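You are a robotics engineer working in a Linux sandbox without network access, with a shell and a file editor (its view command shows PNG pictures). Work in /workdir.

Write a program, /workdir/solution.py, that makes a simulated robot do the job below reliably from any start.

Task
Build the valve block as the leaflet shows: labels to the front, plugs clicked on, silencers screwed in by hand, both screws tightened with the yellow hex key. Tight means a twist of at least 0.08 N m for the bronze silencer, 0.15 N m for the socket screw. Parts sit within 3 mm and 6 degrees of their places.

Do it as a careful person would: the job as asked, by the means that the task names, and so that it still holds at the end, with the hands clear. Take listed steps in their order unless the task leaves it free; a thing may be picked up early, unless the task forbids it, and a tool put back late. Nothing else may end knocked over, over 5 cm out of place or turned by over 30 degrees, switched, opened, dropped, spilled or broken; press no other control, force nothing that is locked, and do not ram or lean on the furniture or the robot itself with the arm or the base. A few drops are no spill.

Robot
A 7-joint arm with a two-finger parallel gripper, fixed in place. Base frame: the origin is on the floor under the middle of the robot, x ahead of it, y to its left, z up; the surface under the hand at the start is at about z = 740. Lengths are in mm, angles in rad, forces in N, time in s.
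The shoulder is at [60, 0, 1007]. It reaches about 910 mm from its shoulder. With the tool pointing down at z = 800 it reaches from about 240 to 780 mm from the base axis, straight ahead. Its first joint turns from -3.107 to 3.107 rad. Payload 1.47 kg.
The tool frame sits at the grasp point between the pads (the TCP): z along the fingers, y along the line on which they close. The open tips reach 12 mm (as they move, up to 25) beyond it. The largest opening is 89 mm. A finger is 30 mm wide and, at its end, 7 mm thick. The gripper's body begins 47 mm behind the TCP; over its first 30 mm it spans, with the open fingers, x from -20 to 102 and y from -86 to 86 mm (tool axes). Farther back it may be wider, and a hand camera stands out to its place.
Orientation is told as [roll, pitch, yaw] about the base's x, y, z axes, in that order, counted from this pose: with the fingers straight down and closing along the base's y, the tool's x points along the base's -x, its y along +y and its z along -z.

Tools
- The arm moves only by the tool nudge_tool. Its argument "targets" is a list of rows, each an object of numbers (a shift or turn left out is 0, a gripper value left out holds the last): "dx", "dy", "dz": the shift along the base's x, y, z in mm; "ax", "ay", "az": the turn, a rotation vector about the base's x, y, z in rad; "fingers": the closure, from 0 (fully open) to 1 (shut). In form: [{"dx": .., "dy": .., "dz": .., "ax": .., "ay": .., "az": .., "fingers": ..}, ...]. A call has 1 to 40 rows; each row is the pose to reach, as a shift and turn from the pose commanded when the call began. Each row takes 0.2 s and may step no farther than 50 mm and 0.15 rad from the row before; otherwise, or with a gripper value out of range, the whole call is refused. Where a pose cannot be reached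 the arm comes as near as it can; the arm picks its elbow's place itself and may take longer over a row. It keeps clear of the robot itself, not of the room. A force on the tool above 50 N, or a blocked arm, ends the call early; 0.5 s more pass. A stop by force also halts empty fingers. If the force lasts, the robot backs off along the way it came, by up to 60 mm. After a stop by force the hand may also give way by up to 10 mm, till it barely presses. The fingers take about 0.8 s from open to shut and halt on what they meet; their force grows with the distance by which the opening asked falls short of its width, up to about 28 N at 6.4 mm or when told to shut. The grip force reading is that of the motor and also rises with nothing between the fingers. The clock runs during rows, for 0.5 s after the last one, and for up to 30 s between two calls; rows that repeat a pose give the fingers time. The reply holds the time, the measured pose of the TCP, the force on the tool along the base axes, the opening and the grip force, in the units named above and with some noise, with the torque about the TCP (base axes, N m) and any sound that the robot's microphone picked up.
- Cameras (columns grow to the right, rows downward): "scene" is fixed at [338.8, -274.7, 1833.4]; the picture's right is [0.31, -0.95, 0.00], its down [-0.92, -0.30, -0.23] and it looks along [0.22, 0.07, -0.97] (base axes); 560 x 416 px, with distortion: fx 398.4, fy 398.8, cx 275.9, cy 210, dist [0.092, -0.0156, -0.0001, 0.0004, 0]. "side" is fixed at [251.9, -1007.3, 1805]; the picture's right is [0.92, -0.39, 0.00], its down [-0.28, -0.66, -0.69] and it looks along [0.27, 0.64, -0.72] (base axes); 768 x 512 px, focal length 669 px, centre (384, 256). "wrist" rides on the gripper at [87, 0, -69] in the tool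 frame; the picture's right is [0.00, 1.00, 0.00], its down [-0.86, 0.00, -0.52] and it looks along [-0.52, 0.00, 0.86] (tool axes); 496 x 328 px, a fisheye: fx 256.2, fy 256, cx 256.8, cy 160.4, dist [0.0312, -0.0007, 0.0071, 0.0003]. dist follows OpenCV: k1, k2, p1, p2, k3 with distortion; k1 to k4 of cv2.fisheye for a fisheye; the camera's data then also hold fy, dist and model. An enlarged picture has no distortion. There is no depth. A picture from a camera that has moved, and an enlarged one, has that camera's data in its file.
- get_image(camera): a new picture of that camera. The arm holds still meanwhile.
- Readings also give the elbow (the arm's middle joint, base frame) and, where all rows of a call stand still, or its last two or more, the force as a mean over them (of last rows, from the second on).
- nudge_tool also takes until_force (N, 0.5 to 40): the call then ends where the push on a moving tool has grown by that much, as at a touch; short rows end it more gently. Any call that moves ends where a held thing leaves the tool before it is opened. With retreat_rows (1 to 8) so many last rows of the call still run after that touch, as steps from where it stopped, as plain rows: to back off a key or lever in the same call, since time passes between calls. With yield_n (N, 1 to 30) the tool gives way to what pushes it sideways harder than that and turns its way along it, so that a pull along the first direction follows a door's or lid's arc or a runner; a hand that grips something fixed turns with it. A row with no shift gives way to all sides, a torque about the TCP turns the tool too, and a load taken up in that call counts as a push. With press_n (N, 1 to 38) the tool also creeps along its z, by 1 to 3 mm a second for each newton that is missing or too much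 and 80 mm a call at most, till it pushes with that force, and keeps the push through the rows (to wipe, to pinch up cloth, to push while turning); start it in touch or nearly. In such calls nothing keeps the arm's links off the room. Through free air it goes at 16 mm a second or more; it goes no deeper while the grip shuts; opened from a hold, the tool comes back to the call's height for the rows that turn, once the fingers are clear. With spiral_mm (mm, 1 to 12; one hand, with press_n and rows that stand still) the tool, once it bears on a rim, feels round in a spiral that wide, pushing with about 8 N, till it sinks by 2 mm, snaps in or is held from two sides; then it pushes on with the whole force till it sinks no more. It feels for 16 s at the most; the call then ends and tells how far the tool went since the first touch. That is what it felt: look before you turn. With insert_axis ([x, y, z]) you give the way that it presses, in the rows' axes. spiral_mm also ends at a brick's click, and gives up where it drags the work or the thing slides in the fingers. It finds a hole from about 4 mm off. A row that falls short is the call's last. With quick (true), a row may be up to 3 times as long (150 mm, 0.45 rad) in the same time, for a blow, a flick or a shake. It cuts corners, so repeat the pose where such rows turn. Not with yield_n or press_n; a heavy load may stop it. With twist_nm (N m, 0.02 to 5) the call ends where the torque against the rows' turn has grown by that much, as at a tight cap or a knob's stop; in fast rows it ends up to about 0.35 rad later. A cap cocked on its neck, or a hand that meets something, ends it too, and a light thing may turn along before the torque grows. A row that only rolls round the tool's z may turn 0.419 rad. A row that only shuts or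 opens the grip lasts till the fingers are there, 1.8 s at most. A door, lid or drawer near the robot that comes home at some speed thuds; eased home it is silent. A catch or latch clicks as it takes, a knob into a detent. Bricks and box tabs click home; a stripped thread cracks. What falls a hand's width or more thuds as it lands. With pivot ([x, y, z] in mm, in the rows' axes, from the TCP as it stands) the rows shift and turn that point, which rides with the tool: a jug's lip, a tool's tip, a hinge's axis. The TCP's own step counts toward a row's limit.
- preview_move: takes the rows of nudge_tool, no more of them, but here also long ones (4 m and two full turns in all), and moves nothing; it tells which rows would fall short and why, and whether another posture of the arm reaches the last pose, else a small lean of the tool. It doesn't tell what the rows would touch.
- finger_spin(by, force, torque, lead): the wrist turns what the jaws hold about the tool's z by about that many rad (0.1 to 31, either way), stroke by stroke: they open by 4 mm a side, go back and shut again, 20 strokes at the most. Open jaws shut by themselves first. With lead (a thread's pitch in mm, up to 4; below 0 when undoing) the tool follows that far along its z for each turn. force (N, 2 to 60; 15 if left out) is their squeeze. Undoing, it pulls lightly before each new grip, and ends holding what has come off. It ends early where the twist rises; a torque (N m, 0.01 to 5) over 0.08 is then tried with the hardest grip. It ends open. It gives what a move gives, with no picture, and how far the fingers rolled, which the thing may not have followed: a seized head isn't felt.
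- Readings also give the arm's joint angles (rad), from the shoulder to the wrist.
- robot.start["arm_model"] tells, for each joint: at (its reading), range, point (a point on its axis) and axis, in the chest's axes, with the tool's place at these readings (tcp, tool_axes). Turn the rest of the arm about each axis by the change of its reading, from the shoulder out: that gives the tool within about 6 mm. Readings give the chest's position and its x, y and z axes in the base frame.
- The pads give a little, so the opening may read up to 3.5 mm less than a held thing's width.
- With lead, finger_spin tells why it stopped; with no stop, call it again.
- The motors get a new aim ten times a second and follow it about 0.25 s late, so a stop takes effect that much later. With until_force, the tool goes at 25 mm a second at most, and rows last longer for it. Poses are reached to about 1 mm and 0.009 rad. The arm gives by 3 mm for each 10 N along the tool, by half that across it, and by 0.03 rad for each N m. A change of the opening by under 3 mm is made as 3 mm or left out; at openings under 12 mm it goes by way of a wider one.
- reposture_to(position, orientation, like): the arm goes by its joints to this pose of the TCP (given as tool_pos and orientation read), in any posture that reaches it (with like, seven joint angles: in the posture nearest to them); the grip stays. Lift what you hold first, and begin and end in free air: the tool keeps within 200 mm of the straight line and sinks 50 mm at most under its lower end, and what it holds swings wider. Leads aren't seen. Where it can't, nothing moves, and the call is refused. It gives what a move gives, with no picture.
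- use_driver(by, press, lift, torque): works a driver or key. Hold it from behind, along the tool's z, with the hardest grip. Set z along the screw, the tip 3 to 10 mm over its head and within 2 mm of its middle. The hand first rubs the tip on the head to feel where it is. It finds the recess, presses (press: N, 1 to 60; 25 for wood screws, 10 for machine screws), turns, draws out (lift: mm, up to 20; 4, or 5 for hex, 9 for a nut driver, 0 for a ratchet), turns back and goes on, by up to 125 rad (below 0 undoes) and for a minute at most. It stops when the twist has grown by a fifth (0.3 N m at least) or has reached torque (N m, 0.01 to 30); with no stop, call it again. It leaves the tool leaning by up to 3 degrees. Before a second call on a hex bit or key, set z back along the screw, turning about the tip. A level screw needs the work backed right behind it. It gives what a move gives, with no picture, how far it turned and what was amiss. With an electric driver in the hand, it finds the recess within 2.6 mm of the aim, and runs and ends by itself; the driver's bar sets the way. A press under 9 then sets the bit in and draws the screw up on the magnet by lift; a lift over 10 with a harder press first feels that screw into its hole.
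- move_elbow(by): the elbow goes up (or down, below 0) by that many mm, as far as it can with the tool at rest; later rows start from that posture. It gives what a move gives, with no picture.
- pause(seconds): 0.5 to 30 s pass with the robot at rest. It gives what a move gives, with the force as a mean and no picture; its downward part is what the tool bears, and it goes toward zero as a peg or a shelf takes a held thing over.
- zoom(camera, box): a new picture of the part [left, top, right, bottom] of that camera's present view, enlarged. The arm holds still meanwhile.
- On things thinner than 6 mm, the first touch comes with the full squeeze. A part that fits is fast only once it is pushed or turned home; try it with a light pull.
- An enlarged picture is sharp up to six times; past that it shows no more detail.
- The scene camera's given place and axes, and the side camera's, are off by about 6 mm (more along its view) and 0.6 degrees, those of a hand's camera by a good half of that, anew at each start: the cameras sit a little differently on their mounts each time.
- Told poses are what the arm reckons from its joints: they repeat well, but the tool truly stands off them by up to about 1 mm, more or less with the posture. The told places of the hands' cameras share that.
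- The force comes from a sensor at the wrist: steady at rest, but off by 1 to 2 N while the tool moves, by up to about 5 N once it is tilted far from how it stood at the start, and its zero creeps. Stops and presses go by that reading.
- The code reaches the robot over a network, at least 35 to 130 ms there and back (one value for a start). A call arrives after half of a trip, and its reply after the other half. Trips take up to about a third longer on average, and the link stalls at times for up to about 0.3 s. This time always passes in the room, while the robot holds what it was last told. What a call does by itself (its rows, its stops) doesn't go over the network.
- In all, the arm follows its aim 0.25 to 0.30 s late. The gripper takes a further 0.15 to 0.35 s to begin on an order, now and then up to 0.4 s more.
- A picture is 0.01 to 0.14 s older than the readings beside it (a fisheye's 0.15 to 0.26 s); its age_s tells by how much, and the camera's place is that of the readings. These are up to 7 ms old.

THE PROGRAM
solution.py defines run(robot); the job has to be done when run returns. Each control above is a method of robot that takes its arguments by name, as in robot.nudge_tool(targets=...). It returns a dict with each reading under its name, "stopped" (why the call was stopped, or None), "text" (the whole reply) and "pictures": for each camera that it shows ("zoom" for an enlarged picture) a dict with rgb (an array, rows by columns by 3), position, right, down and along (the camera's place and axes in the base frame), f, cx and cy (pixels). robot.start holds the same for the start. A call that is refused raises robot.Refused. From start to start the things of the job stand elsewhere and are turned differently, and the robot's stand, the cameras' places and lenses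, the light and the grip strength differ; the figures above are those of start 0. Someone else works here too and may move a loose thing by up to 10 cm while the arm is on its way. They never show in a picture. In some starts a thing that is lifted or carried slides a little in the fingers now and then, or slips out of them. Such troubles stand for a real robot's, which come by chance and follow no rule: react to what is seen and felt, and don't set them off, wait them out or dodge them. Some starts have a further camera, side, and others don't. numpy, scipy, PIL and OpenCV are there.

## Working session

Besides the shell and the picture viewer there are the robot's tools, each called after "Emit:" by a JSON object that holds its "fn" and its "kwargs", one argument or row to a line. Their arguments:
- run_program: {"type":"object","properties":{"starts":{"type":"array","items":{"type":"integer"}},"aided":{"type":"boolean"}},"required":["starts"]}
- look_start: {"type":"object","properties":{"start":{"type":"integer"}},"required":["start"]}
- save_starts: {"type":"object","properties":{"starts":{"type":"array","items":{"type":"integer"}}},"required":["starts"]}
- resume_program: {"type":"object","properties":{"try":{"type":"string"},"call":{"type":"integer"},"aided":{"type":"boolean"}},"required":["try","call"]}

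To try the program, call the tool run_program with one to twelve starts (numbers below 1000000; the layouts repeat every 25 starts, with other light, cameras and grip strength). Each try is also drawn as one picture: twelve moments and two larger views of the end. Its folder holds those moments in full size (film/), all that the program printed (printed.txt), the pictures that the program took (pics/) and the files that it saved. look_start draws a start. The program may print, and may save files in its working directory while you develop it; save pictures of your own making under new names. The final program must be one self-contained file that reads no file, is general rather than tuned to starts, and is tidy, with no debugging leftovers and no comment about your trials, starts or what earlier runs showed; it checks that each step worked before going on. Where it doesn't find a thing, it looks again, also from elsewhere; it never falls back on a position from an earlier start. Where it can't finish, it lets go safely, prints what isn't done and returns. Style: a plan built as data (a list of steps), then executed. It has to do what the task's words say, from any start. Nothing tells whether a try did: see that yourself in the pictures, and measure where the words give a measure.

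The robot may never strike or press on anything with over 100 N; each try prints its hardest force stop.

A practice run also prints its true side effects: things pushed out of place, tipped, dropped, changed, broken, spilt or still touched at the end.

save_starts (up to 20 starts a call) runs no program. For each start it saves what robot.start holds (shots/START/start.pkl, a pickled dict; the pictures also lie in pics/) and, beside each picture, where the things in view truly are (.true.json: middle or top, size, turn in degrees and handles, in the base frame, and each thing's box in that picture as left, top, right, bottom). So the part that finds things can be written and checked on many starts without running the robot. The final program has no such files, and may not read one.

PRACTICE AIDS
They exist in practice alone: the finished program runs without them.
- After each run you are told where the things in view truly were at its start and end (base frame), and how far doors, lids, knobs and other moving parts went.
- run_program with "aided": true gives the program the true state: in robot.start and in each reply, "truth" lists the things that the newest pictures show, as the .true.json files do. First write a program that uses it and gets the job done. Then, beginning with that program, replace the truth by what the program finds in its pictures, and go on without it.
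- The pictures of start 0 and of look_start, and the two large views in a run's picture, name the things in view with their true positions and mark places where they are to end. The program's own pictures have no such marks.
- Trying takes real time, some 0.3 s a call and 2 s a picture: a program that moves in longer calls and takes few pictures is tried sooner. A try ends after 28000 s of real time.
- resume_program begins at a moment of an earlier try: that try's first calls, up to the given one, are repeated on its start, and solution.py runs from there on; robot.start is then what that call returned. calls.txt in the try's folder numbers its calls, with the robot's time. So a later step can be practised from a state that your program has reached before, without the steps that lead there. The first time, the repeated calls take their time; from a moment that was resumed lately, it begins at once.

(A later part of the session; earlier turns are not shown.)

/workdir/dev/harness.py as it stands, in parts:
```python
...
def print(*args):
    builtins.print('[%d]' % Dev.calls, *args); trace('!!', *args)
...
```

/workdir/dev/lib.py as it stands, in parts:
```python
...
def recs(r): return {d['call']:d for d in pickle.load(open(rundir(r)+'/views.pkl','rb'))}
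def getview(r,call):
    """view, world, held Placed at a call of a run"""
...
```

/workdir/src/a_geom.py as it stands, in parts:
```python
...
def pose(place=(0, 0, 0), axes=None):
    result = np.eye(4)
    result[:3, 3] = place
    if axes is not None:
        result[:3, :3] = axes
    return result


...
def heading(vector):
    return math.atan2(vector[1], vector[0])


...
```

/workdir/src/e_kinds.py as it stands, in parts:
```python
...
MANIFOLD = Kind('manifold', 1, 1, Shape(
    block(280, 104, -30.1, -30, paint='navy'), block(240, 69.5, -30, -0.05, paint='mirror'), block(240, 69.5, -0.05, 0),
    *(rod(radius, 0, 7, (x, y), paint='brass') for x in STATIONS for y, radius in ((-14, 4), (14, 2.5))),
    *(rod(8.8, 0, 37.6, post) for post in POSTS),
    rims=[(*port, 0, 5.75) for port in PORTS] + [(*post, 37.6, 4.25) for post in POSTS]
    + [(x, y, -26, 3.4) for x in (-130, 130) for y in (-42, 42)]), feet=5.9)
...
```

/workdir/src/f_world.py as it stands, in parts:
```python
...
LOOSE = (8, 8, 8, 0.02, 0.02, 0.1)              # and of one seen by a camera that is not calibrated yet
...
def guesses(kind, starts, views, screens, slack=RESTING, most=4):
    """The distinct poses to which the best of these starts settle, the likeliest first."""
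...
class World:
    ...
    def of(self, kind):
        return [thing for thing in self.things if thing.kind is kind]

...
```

```bash
cd /workdir && cat src/d_view.py dev/lib.py dev/v.py dev/sub.py dev/harness.py
```

```text
# ---------------------------------------------------------------- pictures

# Each paint's hue and the half width round it (degrees), and its least and most saturation, with the bench as grey.
HUES = {'blue': (222, 22, 0.45, 2), 'navy': (226, 26, 0.14, 0.75), 'red': (0, 13, 0.38, 2), 'orange': (25, 13, 0.33, 2),
        'yellow': (53, 17, 0.3, 2), 'brass': (47, 21, 0.3, 2), 'bronze': (33, 20, 0.24, 2)}
EDGE_BIAS = 0.12
Placed = namedtuple('Placed', 'shape pose')
Proof = namedtuple('Proof', 'area shown paint edges merit')


def ramp(values, middle, width):
    return np.clip((values - middle) / width + 0.5, 0, 1)


def coarse(spacing):
    """The nearest of a few standard spacings, so that sampled shapes can be reused."""
    return 2 ** (round(3 * math.log2(spacing)) / 3)


@functools.lru_cache(maxsize=None)
def fingers(opening):
    """The fingers and their links at an opening in whole millimetres, in the tool frame."""
    tip = tip_depth(opening)
    return Shape(*(block(width, outer - inner, tip - back, tip - front, (0, side * (opening + inner + outer) / 2))
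                   for width, inner, outer, front, back in ((30, 0.6, 7, 0, 18), (30, 0.6, 14, 17, 45),
                                                            (34, 2, 26, 36, 60), (34, 2, 55, 48, 90))
                   for side in (-1, 1)))


class Eye:
    """The hand's camera: its pose in the tool frame, its lens and its colour cast."""

    def __init__(self, picture, tool):
        self.lens = picture
        self.mount = invert(tool) @ pose(picture['position'], np.c_[picture['right'], picture['down'], picture['along']])
        self.mount[:3, :3] = turn(turn_of(self.mount))
        self.cast = np.ones(3, np.float32)

    def box(self, seen, radius):
        """The part of the fisheye picture that holds a ball, whose middle is given in the camera's frame."""
        lens, off = self.lens, math.atan2(norm(seen[:2]), seen[2])
        middle = np.array([lens['cx'], lens['cy']]) + lens['f'] * off * level(heading(seen))[:2]
        size = np.array(lens['rgb'].shape[1::-1])
        half = np.clip(lens['f'] * math.atan2(radius, norm(seen)), 35, size.min() / 2)
        middle = np.clip(middle, half, size - half)
        return [int(round(side)) for side in (*(middle - half), *(middle + half))]


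class View:
    """An undistorted picture from the hand's camera, with the pose and opening that the hand had."""

    def __init__(self, picture, tool, opening, eye):
        self.rgb = picture['rgb']
        self.focal, self.centre = picture['f'], np.array([picture['cx'], picture['cy']])
        self.size = np.array(self.rgb.shape[1::-1])
        self.tool, self.eye, self.fingers = tool, eye, Placed(fingers(round(opening)), tool)
        self.smooth = cv2.GaussianBlur(np.sqrt(self.rgb.astype(np.float32) + 8) * 16, (0, 0), 0.7)
        self.grain = float(np.median(np.linalg.norm(np.diff(self.smooth, axis=1), axis=2)))

    @property
    def camera(self):
        return self.tool @ self.eye.mount

    def pixels(self, points):
        seen = carry(invert(self.camera), points)
        return seen[..., :2] / np.maximum(seen[..., 2:], 1.0) * self.focal + self.centre

    def holds(self, pixels, border=4):
        return ((pixels > border) & (pixels < self.size - 1 - border)).all(-1)

    def point_at(self, pixel, height):
        """Where the ray of this pixel meets the level plane at this height."""
        ray = self.camera[:3, :3] @ np.r_[(np.asarray(pixel) - self.centre) / self.focal, 1]
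        return self.camera[:3, 3] + ray * (height - self.camera[2, 3]) / min(ray[2], -1e-3)

    def scale(self, point):
        """Millimetres per pixel at this point."""
        return max(carry(invert(self.camera), point)[2], 30.0) / self.focal

    def covered(self, placed, grown):
        """The mask of the pixels that these placed shapes cover, grown by some pixels."""
        mask = np.zeros(self.size[::-1], np.uint8)
        for thing in placed:
            for piece in thing.shape.pieces:
                corners = np.clip(self.pixels(carry(thing.pose, corners_of(piece))), -20000, 20000)
                cv2.fillConvexPoly(mask, cv2.convexHull(np.round(corners).astype(np.int32)), 1)
        return cv2.dilate(mask, np.ones((2 * grown + 1,) * 2, np.uint8)) > 0

    def hidden(self, points, screens):
        """Which of the points lie behind or deep within these placed shapes."""
        hidden, eye = np.zeros(len(points), bool), self.camera[:3, 3]
        points = points + 3 * (eye - points) / np.linalg.norm(eye - points, axis=1, keepdims=True)
        middle = points.mean(0) if len(points) else eye
        ray, width = eye - middle, np.linalg.norm(points - middle, axis=1).max(initial=0)
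        for screen in screens:
            off = carry(screen.pose, screen.shape.middle) - middle
            if norm(off - ray * np.clip(off @ ray / (ray @ ray + 1e-9), 0, 1)) < screen.shape.radius + width:
                inward = invert(screen.pose)
                hidden |= screen.shape.hides(carry(inward, points), carry(inward, eye), 0.3)
        return hidden

    def paints(self):
        """For each paint and pixel: 1 where it is that paint, -1 where it is not, 0 where the picture cannot tell."""
        def hsv(blur):
            colours = cv2.GaussianBlur(self.rgb.astype(np.float32), (0, 0), blur) / self.eye.cast
            return cv2.split(cv2.cvtColor(colours / 255, cv2.COLOR_RGB2HSV))

        def hued(name, hue, saturation, value):
            middle, half, least, most = HUES[name]
            return (ramp(-np.abs(wrap(hue - middle, 360)), -half, 6) * ramp(saturation, least, 0.12)
                    * ramp(-saturation, -most, 0.08) * ramp(value * saturation, 0.05, 0.03))

        hue, saturation, value = sharp = hsv(0.8)
        maps = {name: hued(name, *sharp) for name in HUES}
        maps['bronze'] = hued('bronze', *hsv(1.5 / self.scale(self.point_at(self.size / 2, BENCH + 40))))
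        blind = self.covered([self.fingers], 3)
        bright = value / np.median(value[~blind & (saturation <= max(0.2, np.median(saturation)))])
        maps['black'] = ramp(-bright, -0.62, 0.4) * ramp(-saturation * bright, -0.2, 0.08)
        maps['grey'] = ramp(-saturation, -0.28, 0.1)
        maps['mirror'] = np.ones_like(value)
        warm = ramp(saturation * np.cos(np.radians(hue - 45)), 0.06, 0.03)
        maps['white'] = 0.45 + (warm - 0.45) * maps['grey'] * ramp(bright, 0.5, 0.1)     # colours may be print on it
        stack = np.array([2 * maps[name] - 1 for name in PAINTS], np.float32) * ~blind
        stack[:, [0, -1], :] = stack[:, :, [0, -1]] = 0
        return stack

    def painted(self, frames, points, normals, paints):
        """For a shape's skin at each of some poses: how its points' paints agree, the solid angles that they fill,
        and a score. A paint that the bare bench shows too earns nothing."""
        frames = invert(self.camera) @ np.asarray(frames)
        axes = frames[:, :3, :3].transpose(0, 2, 1)
        seen = points @ axes + frames[:, None, :3, 3]
        pixels = seen[..., :2] / np.maximum(seen[..., 2:], 1.0) * self.focal + self.centre
        columns, rows = np.moveaxis(np.clip(np.round(pixels), 0, self.size - 1).astype(int), -1, 0)
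        filled = np.maximum(-(seen * (normals @ axes)).sum(-1), 0) / np.square(seen).sum(-1) ** 1.5
        marks = self.paints[paints, rows, columns]
        return marks, filled, (np.minimum(marks, paints > PAINTS.index('grey')) * filled).sum(1)

    def faces(self, shape, frame, screens):
        """The part of a shape's skin that faces the camera and that nothing hides."""
        eye = carry(invert(frame), self.camera[:3, 3])
        points, normals, paints = shape.skin(coarse(max(shape.radius / 14, 2 * self.scale(carry(frame, shape.middle)))))
        keep = ((eye - points) * normals).sum(1) > 0
        lifted = points[keep] + 0.02 * normals[keep] / np.linalg.norm(normals[keep], axis=1, keepdims=True)
        keep[keep] = ~shape.hides(lifted, eye, 0) & ~self.hidden(carry(frame, lifted), screens)
        return points[keep], normals[keep], paints[keep]

    def edges(self, shape, frame, screens):
        """Points on the edges of a shape that should show, the edges' directions, and the points' spacing."""
        spacing = coarse(max(3 * self.scale(carry(frame, shape.middle)), shape.radius / 120))
        points, ways = shape.edges(carry(invert(frame), self.camera[:3, 3]), spacing)
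        points, ways = carry(frame, points), ways @ frame[:3, :3].T
        keep = self.holds(self.pixels(points))
        keep[keep] = ~self.hidden(points[keep], [*screens, self.fingers])
        return points[keep], ways[keep], spacing

    def edges_near(self, points, ways, reach):
        """For points on a model's edges: the picture's edge near each, the direction across it, and its strength."""
        pixels = self.pixels(points)
        along = self.pixels(points + 0.1 * ways) - pixels
        along /= np.linalg.norm(along, axis=1, keepdims=True) + 1e-12
        across = np.c_[-along[:, 1], along[:, 0]]
        steps = np.arange(-math.ceil(reach) - 1, math.ceil(reach) + 1.01, 0.5)
        profile = 0
        for side in (-1.5, 0, 1.5):
            grid = (pixels[:, None] + across[:, None] * steps[:, None] + along[:, None] * side).astype(np.float32)
            profile = profile + cv2.remap(self.smooth, grid[..., 0], grid[..., 1], cv2.INTER_LINEAR,
                                          borderMode=cv2.BORDER_REPLICATE) / 3
        slope, steps = np.linalg.norm(profile[:, 2:] - profile[:, :-2], axis=2), steps[1:-1]
        peak = (slope[:, 1:-1] > slope[:, :-2]) & (slope[:, 1:-1] >= slope[:, 2:])
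        merit = np.where(peak, np.sqrt(slope[:, 1:-1]) * np.exp(-0.5 * (steps[1:-1] / (0.8 * reach)) ** 2), 0)
        rows, best = np.arange(len(points)), merit.argmax(1) + 1
        before, top, after = slope[rows, best - 1], slope[rows, best], slope[rows, best + 1]
        offset = steps[best] + 0.25 * (before - after) / np.minimum(before - 2 * top + after, -1e-6)
        strength = np.where(merit.max(1) > 0, np.clip((top - 1.5 * self.grain - 0.5) / 6, 0, 1), 0)
        return np.where(strength > 0, offset, 0), across, strength


def slide(shape, frame, views, screens, step):
    """Slides and turns a shape on its level till its paints lie best on those in the views. Gives pose and score."""
    faces = [(view, view.faces(shape, frame, screens)) for view in views]
    finest = min(view.scale(carry(frame, shape.middle)) for view in views)
    for _ in range(80):
        middle = carry(frame, shape.middle)
        tries = np.repeat([swung(frame, middle, Z * side * step / shape.radius) for side in (0, -1, 1)], 9, axis=0)
        tries[:, :2, 3] += step * np.array(list(itertools.product((0, -1, 1), repeat=2)) * 3)
        scores = sum(view.painted(tries, *skin)[2] for view, skin in faces)
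        frame = tries[scores.argmax()]
        if not scores.argmax():
            step /= 2
            if step < max(finest / 2, 0.2):
                break
    return frame, scores.max()


def fit(shape, start, views, slack, basis=None, reach=3.0, screens=(), begin=(0,) * 6):
    """Lays a shape's edges on those in the views, from a pose that is up to `reach` mm off.

    `slack` is how far the pose may shift and turn in the axes of `basis` (level axes at its middle if left out), and
    `begin` is the shift and turn that is tried first.
    """
    basis = pose(carry(start, shape.middle)) if basis is None else basis
    change, firmness = np.array(begin, float), np.diag(1 / np.square(slack))
    frame = basis @ twist(change) @ invert(basis) @ start
    for share in (1, 1, 0.7, 0.5, 0.3, 0.15, 0, 0):
        normal, right = firmness.copy(), firmness @ -change
        for view in views:
            points, ways, _ = view.edges(shape, frame, screens)
            if len(points) < 8:
                continue
            middle, scale = points.mean(0), view.scale(points.mean(0))
            pixels_reach = max(reach * share / scale, 0.6 / scale, 2.0)
            offset, across, strength = view.edges_near(points, ways, pixels_reach)
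            seen = carry(invert(view.camera), points)
            slant = -(across * seen[:, :2]).sum(1, keepdims=True) / seen[:, 2:]
            pull = np.c_[across, slant] * view.focal / seen[:, 2:] @ view.camera[:3, :3].T
            rows = np.c_[pull @ basis[:3, :3], np.cross(carry(invert(basis), points) - change[:3], pull @ basis[:3, :3])]
            weight = strength / (1 + (offset / (0.35 * pixels_reach)) ** 2) * min(1, 150 / len(points)) / 0.5 ** 2
            # Light and blur bias all edges of one picture alike: allow for a small false shift, zoom and turn.
            size = math.sqrt(((points - middle) ** 2).sum(1).mean())
            bias = max(EDGE_BIAS, 0.3 * scale) * np.c_[pull, np.cross(points - middle, pull) / size,
                                                       pull @ (middle - view.camera[:3, 3]) / size]
            rows, shared = np.c_[rows, offset], bias.T * weight
            sums = rows.T @ (rows * weight[:, None])
            sums -= (shared @ rows).T @ np.linalg.solve(shared @ bias + np.eye(7), shared @ rows)
            normal, right = normal + sums[:6, :6], right + sums[:6, 6]
        change += np.linalg.solve(normal, right)
        frame = basis @ twist(change) @ invert(basis) @ start
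    return frame


def judge(shape, frame, views, screens=()):
    """How well the views bear out a shape at a pose.

    Gives the area in view, the share of the shape that is within the pictures, the shares of its paint and of its
    edges that agree with them, and a merit by which rival poses can be ranked.
    """
    area = whole = agreed = earned = length = borne = 1e-6
    for view in views:
        (marks,), (filled,), (score,) = view.painted([frame], *view.faces(shape, frame, screens))
        square = norm(carry(frame, shape.middle) - view.camera[:3, 3]) ** 2
        area, whole = area + square * filled @ (marks != 0), whole + square * filled.sum()
        agreed, earned = agreed + square * filled @ marks, earned + square * score
        points, ways, spacing = view.edges(shape, frame, screens)
        if len(points):
            scale = view.scale(points.mean(0))
            offset, _, strength = view.edges_near(points, ways, max(0.6 / scale, 2.0))
            borne += spacing * np.minimum(2 * strength, 1) @ (np.abs(offset) < max(1.0, 0.35 / scale))
            length += spacing * len(points)
    return Proof(area, area / whole, 0.5 + 0.5 * agreed / area, borne / (length + 1), earned / 10 + 2 * borne - length)


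def settle(shape, start, view, slack, basis=None, screens=()):
    """The best of several fits to a close view, which begin at a pose and round it. Gives the pose and its proof."""
    levers = np.repeat([1, shape.radius], 3)
    begins = [np.zeros(6)] + [np.eye(6)[axis] * by / levers for by in (1.3, -1.3, 3, -3) for axis in range(6)
                              if slack[axis] * levers[axis] > 0.7 * abs(by)]
    best = None
    for begin in begins:
        frame = fit(shape, start, [view], slack, basis, 2, screens, begin)
        proof = judge(shape, frame, [view], screens)
        if best is None or proof.merit > best[1].merit + 5:
            best = frame, proof
        if proof.edges > 0.88:
            break
    return best


import pickle,sys,glob,time
def trace(*a): pass
exec(''.join(open(f).read() for f in sorted(glob.glob('/workdir/src/*.py'))))
np.set_printoptions(suppress=True,linewidth=160)
def eye_of(s):
    S=pickle.load(open(f'/workdir/shots/{s}/start.pkl','rb'))
    return Eye(S['pictures']['wrist'],pose(S['tool_pos'],Rotation.from_euler('xyz',S['orientation']).as_matrix()@HAND_DOWN))
EYE=eye_of(0); EYE.mount=twist(np.array([86.1404,-3.2006,-65.0843,-0.4224,-0.4336,1.5315])); EYE.cast=np.array([1.01,1,1.17],np.float32)
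def load(n): return pickle.load(open(glob.glob('/workdir/runs/%03d_*/log.pkl'%n)[0],'rb'))
def loads(n,s): return pickle.load(open('/workdir/runs/%03d_start%d/log.pkl'%(n,s),'rb'))
def V_(l,eye=None): return View(l['pic'],pose(l['p'],l['R']),l['opening'],eye or EYE)
def overlay(v,items,k=1,gain=1,screens=()):
    im=cv2.resize(np.clip(v.rgb*float(gain),0,255).astype(np.uint8),None,fx=k,fy=k,interpolation=cv2.INTER_CUBIC)
    for (shape,frame),c in zip(items,itertools.cycle([(0,255,0),(255,0,255),(0,255,255)])):
        p=v.edges(shape,frame,screens)[0]
        for u in v.pixels(p): cv2.circle(im,tuple(int(t) for t in np.round((u+.5)*k-.5)),1 if k>1 else 0,c,-1)
    return im
PCOL=np.array([(0,0,0),(120,120,120),(255,255,255),(0,0,0),(0,80,255),(0,0,130),(255,0,0),(255,130,0),(255,255,0),(160,160,0),(120,60,20)],np.uint8)
def paintmap(v):
    P=v.paints*np.array([.01,.5,1,1,1,.9,1,1,1,.8,.7])[:,None,None]; im=PCOL[P.argmax(0)]; im[P.max(0)<=0]=(0,255,0); im[np.abs(P).max(0)==0]=(0,70,0); return im
def out(ims,name='/workdir/view/a.png',cols=None,size=None):
    if size: ims=[cv2.resize(i,(size,size),interpolation=cv2.INTER_AREA) for i in ims]
    h=max(i.shape[0] for i in ims); w=max(i.shape[1] for i in ims); ims=[np.pad(i,((0,h-i.shape[0]),(0,w-i.shape[1]),(0,0))) for i in ims]
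    cols=cols or len(ims); ims=list(ims)+[np.zeros_like(ims[0])]*(-len(ims)%cols)
    cv2.imwrite(name,np.vstack([np.hstack(ims[i:i+cols]) for i in range(0,len(ims),cols)])[...,::-1])
def survey(s):
    L=loads(19,s); e=eye_of(s); c=np.median(np.vstack([l['pic']['rgb'].reshape(-1,3) for l in L[:4]]),0); e.cast=(c/c[1]).astype(np.float32)
    return L,[V_(l,e) for l in L]
K={k.name:k for k in KINDS}
def rundir(r): return glob.glob('/workdir/runs/%s*'%r)[0] if not r[-1].isdigit() or '_' not in r else '/workdir/runs/'+r
def recs(r): return {d['call']:d for d in pickle.load(open(rundir(r)+'/views.pkl','rb'))}
def getview(r,call):
    """view, world, held Placed at a call of a run"""
    d=recs(r)[call]; e=eye_of(0); e.mount,e.cast=d['mount'],d['cast']
    fs=sorted(glob.glob(rundir(r)+'/pics/*_zoom.png'),key=lambda f:int(f.split('/')[-1].split('_')[0])); idx=sorted(recs(r)).index(call); f=fs[len(fs)-len(recs(r))+idx]
    v=View(dict(rgb=cv2.imread(f)[...,::-1].copy(),f=d['f'],cx=d['cx'],cy=d['cy']),d['tool'],d['opening'],e)
    W=World()
    for n,p,fx in d['things']:
        t=Thing(K[n],p); t.fixed=fx; W.things.append(t)
    held=d['held'] and Thing(K[d['held'][0]],d['tool']@d['held'][1])
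    return v,W,held
def shown(r,call,k=1.5,plain=False):
    v,W,held=getview(r,call); T=W.things+([held] if held else [])
    g=min(2.5,150/np.percentile(v.rgb,70)); im=cv2.resize(np.clip(v.rgb*float(g),0,255).astype(np.uint8),None,fx=k,fy=k,interpolation=cv2.INTER_CUBIC)
    for t in [] if plain else T:
        p=v.edges(t.shape,t.pose,[o for o in T if o is not t])[0]
        for u in v.pixels(p): cv2.circle(im,tuple(int(x) for x in np.round((u+.5)*k-.5)),1 if k>1.2 else 0,(255,0,255) if t is held else (0,255,0),-1)
    cv2.putText(im,str(call),(3,14),0,0.5,(255,255,0),1); return im
"""v.py RUN k cols call[p] ..."""
exec(open('/workdir/dev/lib.py').read())
out([shown(sys.argv[1],int(c.rstrip('p')),float(sys.argv[2]),c.endswith('p')) for c in sys.argv[4:]],cols=int(sys.argv[3]))
def sub(f,a,b):
    s=open('/workdir/src/'+f).read(); assert s.count(a)==1,(s.count(a),a); open('/workdir/src/'+f,'w').write(s.replace(a,b))
def cut(f,a,b,new):
    s=open('/workdir/src/'+f).read(); i=s.index(a); j=s.index(b,i) if b else len(s); open('/workdir/src/'+f,'w').write(s[:i]+new+s[j:])


# ================================================================ dev harness
import builtins, pickle, copyreg, os, time, traceback, glob
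np.set_printoptions(suppress=True, linewidth=250, precision=2)
class Dev:
    calls = 0; t = 0.0; log = open('log.txt', 'w'); views = []; fitter = None
def _fmt(a):
    if isinstance(a, np.ndarray) and a.shape == (4, 4):
        return '<%s yaw %.2f zz %.2f>' % (np.round(a[:3, 3], 1), heading(a[:, 0]), a[2, 2])
    if isinstance(a, Proof): return 'P(a%d s%.2f p%.2f e%.2f m%d)' % a
    if isinstance(a, (float, np.floating)): return '%.3f' % a
    if isinstance(a, np.ndarray) and a.shape == (6,): return '%s%s' % (np.round(a[:3], 2), np.array2string(a[3:], precision=3))
    if isinstance(a, str): return a.split(';')[0][:110] if a.startswith('stopped') else a
    return str(a)
def trace(*args):
    if args[0] == 'view':
        v, f = args[1], Dev.fitter
        Dev.views.append(dict(call=Dev.calls, tool=v.tool, opening=f.arm.opening, f=v.focal, cx=v.centre[0], cy=v.centre[1], mount=f.eye.mount, cast=f.eye.cast,
                              things=[(t.kind.name, t.pose, t.fixed) for t in f.world.things], held=f.world.held and (f.world.held.kind.name, f.in_hand), truth=Dev.truth))
        pickle.dump(Dev.views, open('views.pkl', 'wb')); return
    builtins.print('%4d %6.1f' % (Dev.calls, Dev.t), *map(_fmt, args), file=Dev.log, flush=True)
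def print(*args):
    builtins.print('[%d]' % Dev.calls, *args); trace('!!', *args)
class Counted:
    def __init__(self, robot): self._r = robot; self.start = robot.start; self.Refused = robot.Refused; Dev.truth = None
    def __getattr__(self, name):
        def call(**k):
            try: r = getattr(self._r, name)(**k)
            except self._r.Refused as e: trace('REFUSED', name, str(e)[:200]); raise
            Dev.calls += 1; Dev.t = r.get('time') or Dev.t; Dev.truth = r.get('truth')
            for l in r['text'].splitlines():
                if l.startswith('heard') or 'out of reach' in l or 'passed its limit' in l or 'left the' in l or 'short' in l: trace('>>', l[:200])
            return r
        return call
def _state(f):
    th = lambda t: t and dict(t.__dict__, kind=t.kind.name, shape=None, views=[])
    return dict(things=[th(t) for t in f.world.things], held=th(f.world.held), mount=f.eye.mount, cast=f.eye.cast, lens={k: v for k, v in f.eye.lens.items()},
                arm={k: v for k, v in f.arm.__dict__.items() if k not in ('robot', 'reply')}, hold=f.hold and f.world.held and [h is f.hold for h in HOLDS[f.world.held.kind]].index(True),
                rest={k: v for k, v in f.__dict__.items() if k not in ('arm', 'world', 'eye', 'hold')}, calls=Dev.calls)
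def _restore(robot, s):
    def th(d):
        k = next(k for k in KINDS if k.name == d['kind']); t = Thing(k, d['pose']); t.__dict__.update(d, kind=k, shape=k.shape); return t
    robot.start = dict(robot.start, pictures={'wrist': s['lens']}, **{'opening': 0, 'stopped': None, 'tool_pos': [0, 0, 0], 'orientation': [0, 0, 0], 'wrist_force': [0] * 3, 'moment': [0] * 3, 'joint angles': [0] * 7})
    f = Fitter(robot); f.__dict__.update(s['rest']); f.arm.__dict__.update(s['arm']); f.eye.mount, f.eye.cast = s['mount'], s['cast']
    f.world.things = [th(d) for d in s['things']]; f.world.held = s['held'] and th(s['held'])
    f.hold = f.world.held and HOLDS[f.world.held.kind][s['hold']]; Dev.calls = s['calls']
    return f
def run(robot):
    robot = Counted(robot); first = 0
    if RESUME:
        first = RESUME[1]; fitter = _restore(robot, pickle.load(open('/workdir/runs/%s/state%02d.pkl' % RESUME, 'rb')))
    else: fitter = Fitter(robot)
    Dev.fitter = fitter
    try:
        for number, step in list(enumerate(PLAN))[first:LAST]:
            pickle.dump(_state(fitter), open('state%02d.pkl' % number, 'wb')); trace('==== step', number, step.words, 'cpu %.0f' % time.process_time())
            if number in SKIP: continue
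            if not carry_out(fitter, step):
                fitter.leave(); print('Not done from step', number, step.words); return
        pickle.dump(_state(fitter), open('state%02d.pkl' % (number + 1), 'wb')); print('done')
    except Exception:
        trace(traceback.format_exc()); raise
```

```bash
cd /workdir && cat src/e_kinds.py && grep -n "" runs/024_start0/log.txt | head -40 | cut -c1-200
```

```text
# ---------------------------------------------------------------- the things of the job

QUARTER, HALF = math.pi / 2, math.pi


class Kind:
    """A kind of thing. Its origin is the middle of the face that it is mounted by, and its z points up from there.

    `folds` is how often it looks the same in a turn about z (0 for a round thing), and `rests` are the turns that
    take it from upright to each way in which it can lie on a level surface. Its `stations` are the rests in which the
    hand sets it down for a new grip.
    """

    def __init__(self, name, count, folds, shape, rests=(Z * 0,), feet=0.0):
        self.name, self.count, self.folds, self.shape, self.feet = name, count, folds, shape, feet
        self.rests = [turn(rest) for rest in rests]
        self.stations = [rest for rest in self.rests if rest[2, 2] > -0.5 and (folds or rest[2, 2] < 0.5)]
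        self.paint, self.heart = shape.pieces[0].paint, corners_of(shape.pieces[0]).mean(0)

    def standing(self, axes, spot, floor):
        """The pose with these axes that rests on a floor with its heart over a spot."""
        place = spot - axes @ self.heart
        return pose((*place[:2], floor + self.feet - (self.shape.hull @ axes[2]).min()), axes)

    def headings(self, axes, count=12):
        """These axes turned about the vertical in steps, leaving out those that look the same."""
        steps = count if abs(axes[2, 2]) < 0.999 else count // self.folds if self.folds else 1
        return [turn(Z * 2 * math.pi * step / count) @ axes for step in range(steps)]

    def like(self, frame, model):
        """Of the poses that look the same as this one, the nearest to a model."""
        angle = heading((invert(frame) @ model)[:, 0])
        return frame @ pose(axes=turn(Z * (angle - wrap(angle, 2 * math.pi / self.folds) if self.folds else angle)))

    def gap(self, frame, other):
        """The farthest that any point lies from its like at the other pose."""
        return np.linalg.norm(carry(self.like(frame, other), self.shape.hull) - carry(other, self.shape.hull), axis=1).max()

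    def apart(self, frame, other):
        """Whether two poses differ by more than a fit would mend."""
        return self.gap(frame, other) > 7 or norm(turn_of(invert(self.like(frame, other)) @ other)) > 0.6


def label(foot, top):
    return block(18, 0.1, foot, top, (0, -25.9))


STATIONS = (-48, -16, 16, 48)
PORTS, POSTS = ((-102, 18), (102, 18)), ((-78, -12), (78, -12))
SLOTS = (-63.75, -21.25, 21.25, 63.75)
PIN_HOLES = ((0, -14, 0, 4.6), (0, 14, 0, 3.1))
ON_SIDES = (Z * 0, Y * QUARTER, Y * -QUARTER, X * QUARTER, X * -QUARTER)

LEAFLET = Kind('leaflet', 1, 1, Shape(block(420, 1, 0, 303, paint='white')), [X * -0.523])
MANIFOLD = Kind('manifold', 1, 1, Shape(
    block(280, 104, -30.1, -30, paint='navy'), block(240, 69.5, -30, -0.05, paint='mirror'), block(240, 69.5, -0.05, 0),
    *(rod(radius, 0, 7, (x, y), paint='brass') for x in STATIONS for y, radius in ((-14, 4), (14, 2.5))),
    *(rod(8.8, 0, 37.6, post) for post in POSTS),
    rims=[(*port, 0, 5.75) for port in PORTS] + [(*post, 37.6, 4.25) for post in POSTS]
    + [(x, y, -26, 3.4) for x in (-130, 130) for y in (-42, 42)]), feet=5.9)
TRAY = Kind('parts holder', 1, 2, Shape(block(170, 50, -25, 0, paint='white')), feet=1)
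STAND = Kind('key holder', 1, 4, Shape(block(63.8, 63.8, -48, 0, paint='white'), rims=[(0, 0, 0, 4.6)]), feet=4)
BAR = Kind('clamp bar', 1, 2, Shape(
    block(184, 26, 0, 14, paint='yellow'), rims=[(x, 0, *mouth) for x in (-78, 78) for mouth in ((14, 4.5), (0, 10))]),
    [Z * 0, X * QUARTER, X * HALF])
KEY = Kind('hex key', 1, 2, Shape(block(76, 15.9, 88.4, 106, rounding=3.9, paint='yellow'), rod(3.3, 1.6, 88.4, paint='black')),
           [X * (QUARTER - 0.05)])
VALVE = Kind('valve', 3, 1, Shape(
    block(21.66, 27.6, 0, 34, (0, -12), 0.5, 'blue'), block(21.66, 24, 0, 34, (0, 13.8), 0.5, 'black'),
    block(9.6, 7.6, 34, 40.5, (0, 14), paint='brass'), label(14, 30), rims=PIN_HOLES), [*ON_SIDES, X * (HALF - 0.17)])
BLANK = Kind('blanking block', 1, 1, Shape(block(21.66, 51.6, 0, 34, rounding=0.5, paint='red'), label(14, 30), rims=PIN_HOLES),
             [*ON_SIDES, X * HALF])
PLUG = Kind('plug', 3, 2, Shape(
    block(17.8, 19.9, 0, 24, rounding=1.6, paint='orange'), rod(3, 24, 26, rounding=(0, 0.8)),
    block(10.6, 8.6, -0.05, 0.05, paint='orange')), [Z * 0, Y * QUARTER, X * QUARTER, Y * (HALF - 0.3), X * (HALF - 0.27)])
SILENCER = Kind('silencer', 2, 0, Shape(
    rod(8.95, 6, 30, paint='bronze'), rod(7.5, 10, 32.1, paint='bronze'), rod(9.95, 0, 6, paint='brass'),
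    rod(5, -7, 0, paint='brass')),
    [Z * 0, X * (QUARTER + 0.04), X * HALF])
SCREW = Kind('screw', 2, 0, Shape(rod(6.45, 0, 8, rounding=(0.5, 0.5), paint='black'), rod(3.9, -17, 0, paint='black')),
             [X * (QUARTER - 0.15), X * HALF])
KINDS = (LEAFLET, MANIFOLD, TRAY, STAND, BAR, KEY, VALVE, BLANK, PLUG, SILENCER, SCREW)


1:   0    0.0 ==== step 0 find the parts cpu 0
2:  14   18.0 noticed leaflet <[ 815.1 -263.   741.7] yaw -1.52 zz 0.88> P(a93828 s1.00 p0.88 e0.86 m8230)
3:  14   18.0 noticed manifold <[ 633.  -182.3  778.9] yaw -1.56 zz 1.00> P(a23622 s1.00 p0.98 e0.96 m4405)
4:  14   18.0 noticed hex key <[ 365.7 -115.7  744.9] yaw 0.68 zz 0.05> P(a1671 s0.71 p0.95 e0.63 m197)
5:  26   34.7 calib 5 0.806
6:  26   34.7 calib 5 0.737
7:  26   34.7 calib 5 0.664
8:  26   34.7 calib 5 0.720
9:  26   34.7 calib 2 0.805
10:  26   34.7 calib 2 0.736
11:  26   34.7 calib 2 0.771
12:  26   34.7 calib 2 0.716
13:  26   34.7 calibrated 0.282 <[ 639.9 -179.8  776. ] yaw 1.58 zz 1.00> <[ 86.3  -3.8 -65.3] yaw 1.57 zz 0.85>
14:  26   34.7 noticed parts holder <[ 541.8 -484.7  766. ] yaw 1.39 zz 1.00> P(a8697 s1.00 p0.93 e1.00 m1192)
15:  26   34.7 noticed key holder <[ 710.  -445.3  792. ] yaw -2.60 zz 1.00> P(a5265 s1.00 p0.93 e0.83 m747)
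16:  26   34.7 noticed hex key <[ 710.5 -445.   748. ] yaw -1.03 zz 1.00> P(a2309 s1.00 p0.99 e0.98 m466)
17:  26   34.7 noticed silencer <[ 545.6 -464.6  766. ] yaw 2.97 zz 1.00> P(a439 s1.00 p0.93 e0.83 m221)
18:  26   34.7 noticed silencer <[ 553.  -422.9  765.9] yaw -0.13 zz 1.00> P(a481 s1.00 p0.93 e0.79 m199)
19:  26   34.7 noticed clamp bar <[ 389.1 -220.1  740. ] yaw 0.68 zz 1.00> P(a5275 s0.99 p1.00 e1.00 m1167)
20:  26   34.7 noticed valve <[750.4 190.5 740. ] yaw -2.03 zz 1.00> P(a2012 s1.00 p0.93 e1.00 m698)
21:  26   34.7 noticed valve <[655.1  71.9 740. ] yaw -1.32 zz 1.00> P(a2129 s1.00 p0.91 e0.92 m674)
22:  26   34.7 noticed valve <[768.4 118.4 740. ] yaw -1.90 zz 1.00> P(a1989 s1.00 p0.92 e0.92 m651)
23:  26   34.7 noticed blanking block <[674.9 313.9 740. ] yaw 3.02 zz 1.00> P(a1668 s1.00 p0.96 e0.98 m453)
24:  26   34.7 noticed plug <[545.8  85.5 748.9] yaw 0.11 zz -0.00> P(a705 s1.00 p0.99 e0.99 m251)
25:  26   34.7 noticed plug <[644.8   8.1 740.1] yaw 1.38 zz 1.00> P(a617 s1.00 p0.94 e0.95 m188)
26:  26   34.7 noticed plug <[699.3 125.  740.1] yaw -1.11 zz 1.00> P(a564 s1.00 p0.97 e0.97 m182)
27:  26   34.7 noticed screw <[ 538.1 -505.5  766. ] yaw 1.25 zz 1.00> P(a150 s1.00 p0.85 e0.99 m83)
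28:  26   34.7 noticed screw <[ 530.7 -546.8  766.1] yaw -2.39 zz 1.00> P(a140 s1.00 p0.87 e0.98 m75)
29:  26   34.7 ==== step 1 start the left silencer in its port cpu 31
30:  29   66.0 examined silencer <[ 552.4 -422.5  766. ] yaw -2.62 zz 1.00> P(a543 s1.00 p0.90 e0.94 m275) [(1, 0)]
31:  29   66.0 pick silencer <[ 552.4 -422.4  766. ] yaw -0.65 zz 1.00> 19 <[ 0.  0. 41.] yaw 1.57 zz -1.00> None
32:  32   70.6 before closing P(a613 s1.00 p0.85 e0.93 m258) 0.397
33:  37   78.8 base manifold [-1.03  0.09  0.01] P(a8835 s0.50 p0.99 e0.83 m702)
34:  37   78.8 held 0 [-0.12 -0.1  -0.  ][ 0.001  0.005 -0.   ] P(a591 s0.96 p0.80 e0.85 m211) P(a591 s0.96 p0.80 e0.85 m211)
35:  41   85.5 rim 0.047 stopped in row 6: the force on the tool changed by as much as was asked
36:  43   86.5 base manifold [-0.73  0.56  0.02] P(a9381 s0.49 p0.99 e0.78 m670)
37:  43   86.5 held 0 [-0.03 -0.02 -0.  ][ 0.001  0.002 -0.001] P(a590 s0.96 p0.80 e0.89 m229) P(a590 s0.96 p0.80 e0.89 m229)
38:  44   88.2 over [0. 0. 0.] [0.29 0.09 9.78]
39:  45   89.9 tap [0. 0. 0.] [ 0.59 -0.11  7.08] [ 0.3 -0.1  0.4]
40:  47   90.9 base manifold [-0.95  0.42  0.01] P(a9355 s0.51 p0.97 e0.78 m632)
```

```bash
cd /workdir && awk '$1>=660 && $1<=760' runs/024_start10/log.txt | sed 's/stopped in row [0-9]*: the //' | cut -c1-190
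```

```text
 660 1135.8 wind 1.238 0.060 [-0.7  0.3  0.3] None
 661 1136.7 wind 1.318 0.052 [-0.9 -0.8  0.2] None
 662 1137.7 wind 1.398 0.061 [-1.2 -1.   0. ] None
 663 1138.7 wind 1.478 0.063 [-0.8 -1.6  0.1] None
 664 1139.6 wind 1.558 0.072 [-0.9 -1.5  0.3] None
 665 1140.6 wind 1.638 0.072 [-0.8 -1.2  0.5] None
 666 1141.5 wind 1.718 0.064 [-0.8 -2.1 -0.1] None
 667 1142.5 wind 1.798 0.064 [-0.8 -2.8  0.3] None
 668 1143.5 wind 1.878 0.062 [-1.  -1.1  0.5] None
 669 1144.4 wind 1.958 0.063 [-0.7 -2.2  0.4] None
 670 1145.4 wind 2.038 0.074 [-0.6 -2.6 -1.2] None
 671 1146.3 wind 2.118 0.084 [ 0.  -2.7 -1.5] None
 672 1147.3 wind 2.198 0.074 [-0.3 -2.2 -1.8] None
 673 1148.2 wind 2.278 0.073 [-0.9 -1.8 -0.2] None
 674 1149.2 wind 2.358 0.082 [-0.8 -1.4 -0.2] None
 675 1150.2 wind 2.438 0.093 [-1.1 -1.6 -0.1] None
 676 1151.1 wind 2.518 0.083 [-0.6 -2.1 -1.9] None
 677 1152.1 wind 2.598 0.103 [-0.6 -2.  -2.5] None
 678 1153.0 wind 2.678 0.094 [-2.2 -1.1  0.2] None
 679 1154.0 wind 2.758 0.112 [-0.2 -1.7 -2.6] None
 680 1155.0 wind 2.838 0.112 [-0.8 -1.4 -2.1] None
 681 1155.9 wind 2.918 0.091 [-0.5 -0.5 -1.7] None
 682 1156.9 wind 2.998 0.092 [-1.4 -0.1 -1.7] None
 683 1157.8 wind 3.078 0.112 [-0.3 -1.2 -2.3] None
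 684 1158.8 wind 3.158 0.111 [-0.1 -1.2 -2. ] None
 689 1164.8 base manifold [ 1.34  0.1  -0.  ] P(a3325 s0.38 p0.96 e1.00 m659)
 689 1164.8 held 0 [-0.64  0.06  0.01][-0.001  0.007 -0.003] P(a1805 s0.55 p0.95 e0.93 m384) P(a1805 s0.55 p0.95 e0.93 m384)
 691 1167.0 over [0. 0. 0.] [0.33 0.66 7.28]
 692 1168.6 tap [0. 0. 0.] [0.6  0.44 5.28] [-0.7  0.2  0.6]
 698 1175.2 base manifold [0.42 0.12 0.01] P(a7637 s0.75 p0.97 e0.98 m1450)
 698 1175.2 held 0 [-0.07  0.1   0.  ][-0.001  0.001 -0.002] P(a1846 s0.56 p0.94 e0.97 m405) P(a1846 s0.56 p0.94 e0.97 m405)
 699 1177.8 over [-0.3  0.   0. ] [-0.01  0.08  6.97]
 700 1180.1 tap [-0.3  0.   0. ] [ 0.14 -0.69  0.07] [-0.8 -0.3  1.2]
 701 1181.0 wind 6.341 -0.001 [-0.7 -0.1  0.4] torque grew by the amount asked
 704 1186.5 >> out of reach, approached as far as the arm can: row 9 (row 9: joint 7 at its end (1 is at the shoulder); short by 0.0 mm and 0.087 rad)
 704 1186.5 !! tighten the right screw with the key: the hand did not turn: None
 709 1193.6 base manifold [0.99 0.31 0.01] P(a2656 s0.40 p0.97 e0.88 m810)
 709 1193.6 held 1 [2.48 0.64 2.04][-0.001 -0.018 -0.007] P(a1770 s0.54 p0.96 e0.50 m164) P(a1696 s0.52 p0.96 e0.59 m206)
 713 1202.0 rim -0.412 force on the tool changed by as much as was asked
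 716 1203.9 base manifold [0.95 0.14 0.01] P(a3149 s0.40 p1.00 e0.96 m873)
 716 1203.9 held 0 [ 0.13 -0.35 -0.01][ 0.003 -0.005  0.002] P(a1974 s0.60 p0.95 e0.61 m234) P(a1974 s0.60 p0.95 e0.61 m234)
 718 1209.1 over [0. 0. 0.] [0.85 0.28 6.67]
 719 1210.4 tap [0. 0. 0.] [ 0.15 -1.02  4.57] [-0.6  0.3  0.1]
 725 1217.0 base manifold [ 0.66  0.01 -0.  ] P(a5405 s0.53 p0.96 e0.96 m1018)
 725 1217.0 held 2 [14.51  0.07  0.7 ][ 0.002 -0.152  0.005] P(a1803 s0.54 p0.96 e0.55 m188) P(a2016 s0.60 p0.98 e0.61 m253)
 727 1223.5 over [0.  0.3 0. ] [0.53 0.31 7.15]
 728 1225.1 tap [0.  0.3 0. ] [0.13 0.31 3.65] [-0.6  0.3  0.5]
 731 1236.1 wind 3.421 0.020 [-1.8 -0.7  0.4] None
 736 1242.1 base manifold [ 0.69 -0.35 -0.01] P(a4267 s0.48 p0.92 e0.96 m789)
 736 1242.1 held 5 [ 9.24 -0.1   0.88][ 0.003 -0.097 -0.003] P(a2812 s0.84 p0.99 e0.60 m325) P(a2853 s0.85 p0.99 e0.69 m379)
 738 1247.9 over [0. 0. 0.] [0.03 0.31 7.21]
 739 1250.5 tap [0. 0. 0.] [ 0.03  0.41 -3.39] [-0.8  0.  -0.1]
 740 1258.0 wind 3.187 0.061 [-0.8  0.6 -0.3] None
 745 1264.0 base manifold [ 0.91  0.29 -0.  ] P(a5454 s0.55 p0.75 e0.95 m717)
 745 1264.0 held 2 [ 7.01 -0.06  1.62][ 0.001 -0.078 -0.004] P(a2892 s0.86 p0.98 e0.77 m453) P(a2860 s0.85 p0.98 e0.85 m496)
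 746 1268.5 !! tighten the right screw with the key: the hex key has slid in the fingers
 749 1271.5 base manifold [ 0.46 -0.02  0.01] P(a3827 s0.54 p0.98 e0.96 m1120)
 749 1271.5 held 0 [-0.31  0.2   0.21][-0.004  0.001 -0.007] P(a2836 s0.84 p0.98 e0.76 m434) P(a2836 s0.84 p0.98 e0.76 m434)
 753 1281.2 !! tighten the right screw with the key: the hex key did not touch its seat
 756 1283.5 base manifold [0.19 0.12 0.01] P(a3668 s0.53 p1.00 e0.95 m1096)
 756 1283.5 held 0 [-0.94  0.06  0.1 ][-0.004  0.009 -0.006] P(a2815 s0.84 p0.98 e0.79 m453) P(a2815 s0.84 p0.98 e0.79 m453)
```

```bash
cd /workdir && python3 dev/v.py 024_start10 1 3 698 709 716 725 736 749 && awk '$1>=600 && $1<=660' runs/024_start10/log.txt | sed 's/stopped in row [0-9]*: the //' | cut -c1-150 | awk '!/wind/ || NR%3==0'
```

```text
 604 1063.8 wind 0.852 0.079 [-0.9  0.9  0.2] None
 607 1066.7 wind 1.092 0.091 [-0.7 -0.3  0.3] None
 610 1069.7 wind 1.332 0.119 [-1.5  1.1  0.3] None
 613 1072.6 wind 1.572 0.181 [-2.6  0.4  0.7] None
 616 1075.5 wind 1.812 0.212 [-2.6  1.3  0.6] None
 619 1078.3 wind 2.052 0.321 [-1.   0.5  0.4] None
 623 1081.2 measured screw [-0.22  0.2   0.02] [-0.04 -0.23 -0.3 ][ 0.    -0.    -0.003] P(a173 s1.00 p0.72 e0.92 m71)
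 623 1081.2 ==== step 21 tighten the right screw with the key cpu 119
 627 1088.6 base manifold [0.85 0.19 0.01] P(a2388 s0.36 p0.96 e0.90 m834)
 627 1088.6 held 0 [0.01 0.14 0.11][-0.     0.001 -0.002] P(a1797 s0.55 p0.94 e0.95 m395) P(a1797 s0.55 p0.94 e0.95 m395)
 631 1093.9 rim 0.198 force on the tool changed by as much as was asked
 634 1095.8 base manifold [ 0.91 -0.03  0.01] P(a2327 s0.35 p0.96 e0.91 m834)
 634 1095.8 held 0 [0.12 0.09 0.02][-0.001  0.001 -0.003] P(a2204 s0.67 p0.94 e0.92 m415) P(a2204 s0.67 p0.94 e0.92 m415)
 636 1098.0 over [0. 0. 0.] [ 0.83 -0.22  7.41]
 637 1099.7 tap [0. 0. 0.] [-0.29 -0.71  3.91] [-1.1 -0.2  0.3]
 646 1118.9 base manifold [ 0.93  0.03 -0.  ] P(a3580 s0.41 p0.92 e0.99 m859)
 646 1118.9 held 0 [0.26 0.02 0.02][-0.002 -0.003 -0.005] P(a1794 s0.55 p0.94 e0.97 m401) P(a1794 s0.55 p0.94 e0.97 m401)
 648 1121.1 over [0. 0. 0.] [-0.38 -0.87  7.65]
 649 1123.5 tap [0. 0. 0.] [-0.44 -0.55  0.05] [-0.7  0.3  0.6]
 650 1126.2 wind 0.438 -0.000 [-0.8  0.4  0.2] torque grew by the amount asked
 653 1129.1 wind 0.678 0.059 [-1.   0.4  0.4] None
 656 1132.0 wind 0.918 0.059 [-0.8  0.8  0.4] None
 659 1134.8 wind 1.158 0.060 [-1.   0.6  0.2] None
```

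View /workdir/view/a.png

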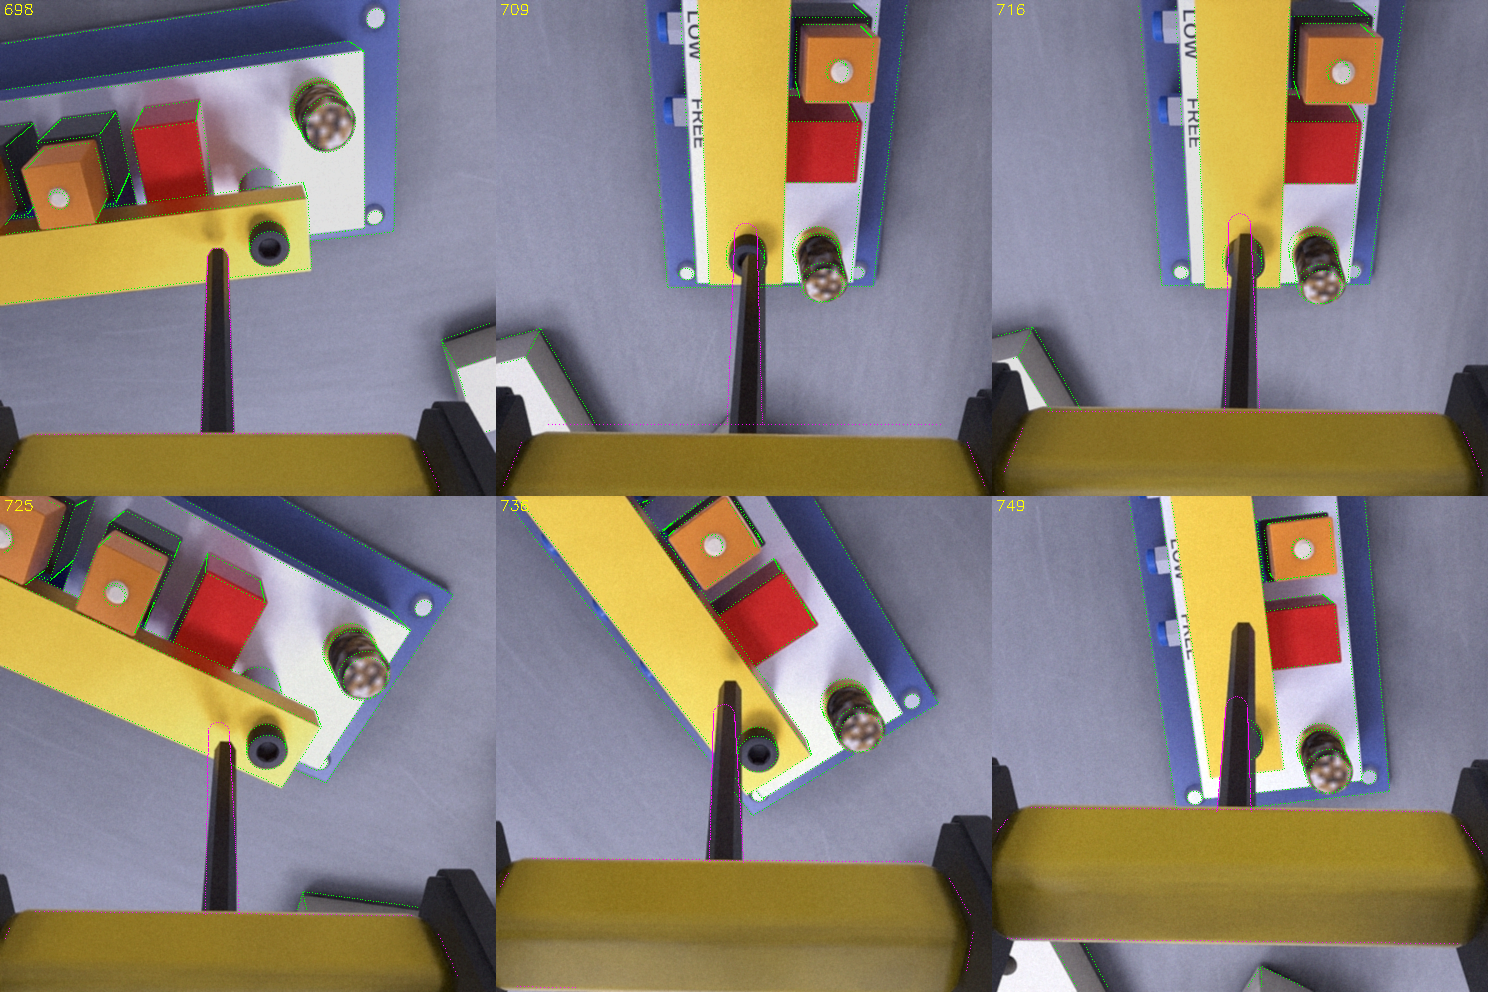

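```bash
cd /workdir && ls runs | tail -12 && cat > dev/m1.py <<'EOF'
exec(open('/workdir/dev/lib.py').read())
for r in sys.argv[1:]:
    R=recs(r); calls=[c for c in sorted(R) if c<=40 and any(n=='manifold' for n,_,_ in R[c]['things'])][:4]
    V=[getview(r,c) for c in calls]; m=V[0][1].of(MANIFOLD)[0]
    t=time.time(); res=[]
    for v,_,_ in V:
        g=guesses(MANIFOLD,[m.pose],[v],(),LOOSE)
        res.append([(round(heading(x.pose[:,0]),2),round(x.proof.merit),round(x.proof.edges,2)) for x in g])
    print(r,calls,res,round(time.time()-t,1))
EOF
python3 dev/m1.py 024_start0 024_start9 024_start3 024_start10 022_start1 022_start2 022_start6 022_start9
```

```text
019_start9
021_start1
021_start2
022_start1
022_start2
022_start6
022_start9
023_start2
024_start0
024_start10
024_start3
024_start9
024_start0 [17, 20, 23, 26] [[(-1.56, 3684, np.float32(0.96)), (1.58, 2548, np.float32(0.81))], [(-1.56, 3605, np.float32(0.94)), (1.58, 2177, np.float32(0.74))], [(-1.56, 3589, np.float32(0.95)), (1.58, 1816, np.float32(0.69))], [(-1.56, 3274, np.float32(0.9)), (1.58, 1954, np.float32(0.72))]] 1.0
024_start9 [17, 20, 23, 26] [[(-1.57, 3539, np.float32(0.92)), (1.57, 2259, np.float32(0.74))], [(-1.57, 3144, np.float32(0.88)), (1.57, 1680, np.float32(0.67))], [(-1.57, 3484, np.float32(0.96)), (1.57, 2317, np.float32(0.77))], [(-1.57, 3375, np.float32(0.91)), (1.57, 2017, np.float32(0.72))]] 1.0
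024_start3 [16, 19, 22, 25] [[(-1.56, 3609, np.float32(0.93)), (1.58, 2349, np.float32(0.75))], [(-1.57, 2893, np.float32(0.85)), (1.57, 1382, np.float32(0.63))], [(-1.57, 3431, np.float32(0.9)), (1.58, 2343, np.float32(0.75))], [(-1.57, 2930, np.float32(0.84)), (1.58, 1686, np.float32(0.67))]] 1.0
024_start10 [17, 20, 23, 26] [[(-1.58, 3646, np.float32(0.94)), (1.56, 2478, np.float32(0.77))], [(-1.58, 3001, np.float32(0.87)), (1.56, 1509, np.float32(0.65))], [(-1.58, 3284, np.float32(0.94)), (1.56, 2122, np.float32(0.75))], [(-1.58, 2932, np.float32(0.88)), (1.56, 475, np.float32(0.5))]] 0.9
022_start1 [16, 19, 22, 25] [[(-1.57, 3520, np.float32(0.93)), (1.57, 2272, np.float32(0.75))], [(-1.57, 3273, np.float32(0.9)), (1.58, 1922, np.float32(0.71))], [(-1.56, 1516, np.float32(0.72)), (1.58, 1193, np.float32(0.66))], [(-1.57, 3322, np.float32(0.93)), (1.58, 1932, np.float32(0.73))]] 1.0
022_start2 [17, 20, 23, 26] [[(-1.58, 3288, np.float32(0.88)), (1.56, 2196, np.float32(0.73))], [(-1.58, 2791, np.float32(0.83)), (1.56, 1550, np.float32(0.66))], [(1.56, 1961, np.float32(0.73)), (-1.58, 1223, np.float32(0.71))], [(-1.58, 2299, np.float32(0.79)), (1.56, 489, np.float32(0.51))]] 1.0
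022_start6 [17, 20, 23, 26] [[(-1.56, 3524, np.float32(0.94)), (1.58, 2427, np.float32(0.79))], [(-1.56, 2784, np.float32(0.83)), (1.58, 1265, np.float32(0.61))], [(-1.56, 3301, np.float32(0.91)), (1.58, 2152, np.float32(0.74))], [(-1.57, 3112, np.float32(0.89)), (1.58, 1741, np.float32(0.69))]] 1.0
022_start9 [17, 20, 23, 26] [[(-1.57, 3573, np.float32(0.92)), (1.57, 2269, np.float32(0.74))], [(-1.57, 2929, np.float32(0.84)), (1.57, 1605, np.float32(0.66))], [(-1.57, 3464, np.float32(0.95)), (1.57, 2261, np.float32(0.76))], [(-1.57, 3458, np.float32(0.93)), (1.57, 2047, np.float32(0.73))]] 1.1
```

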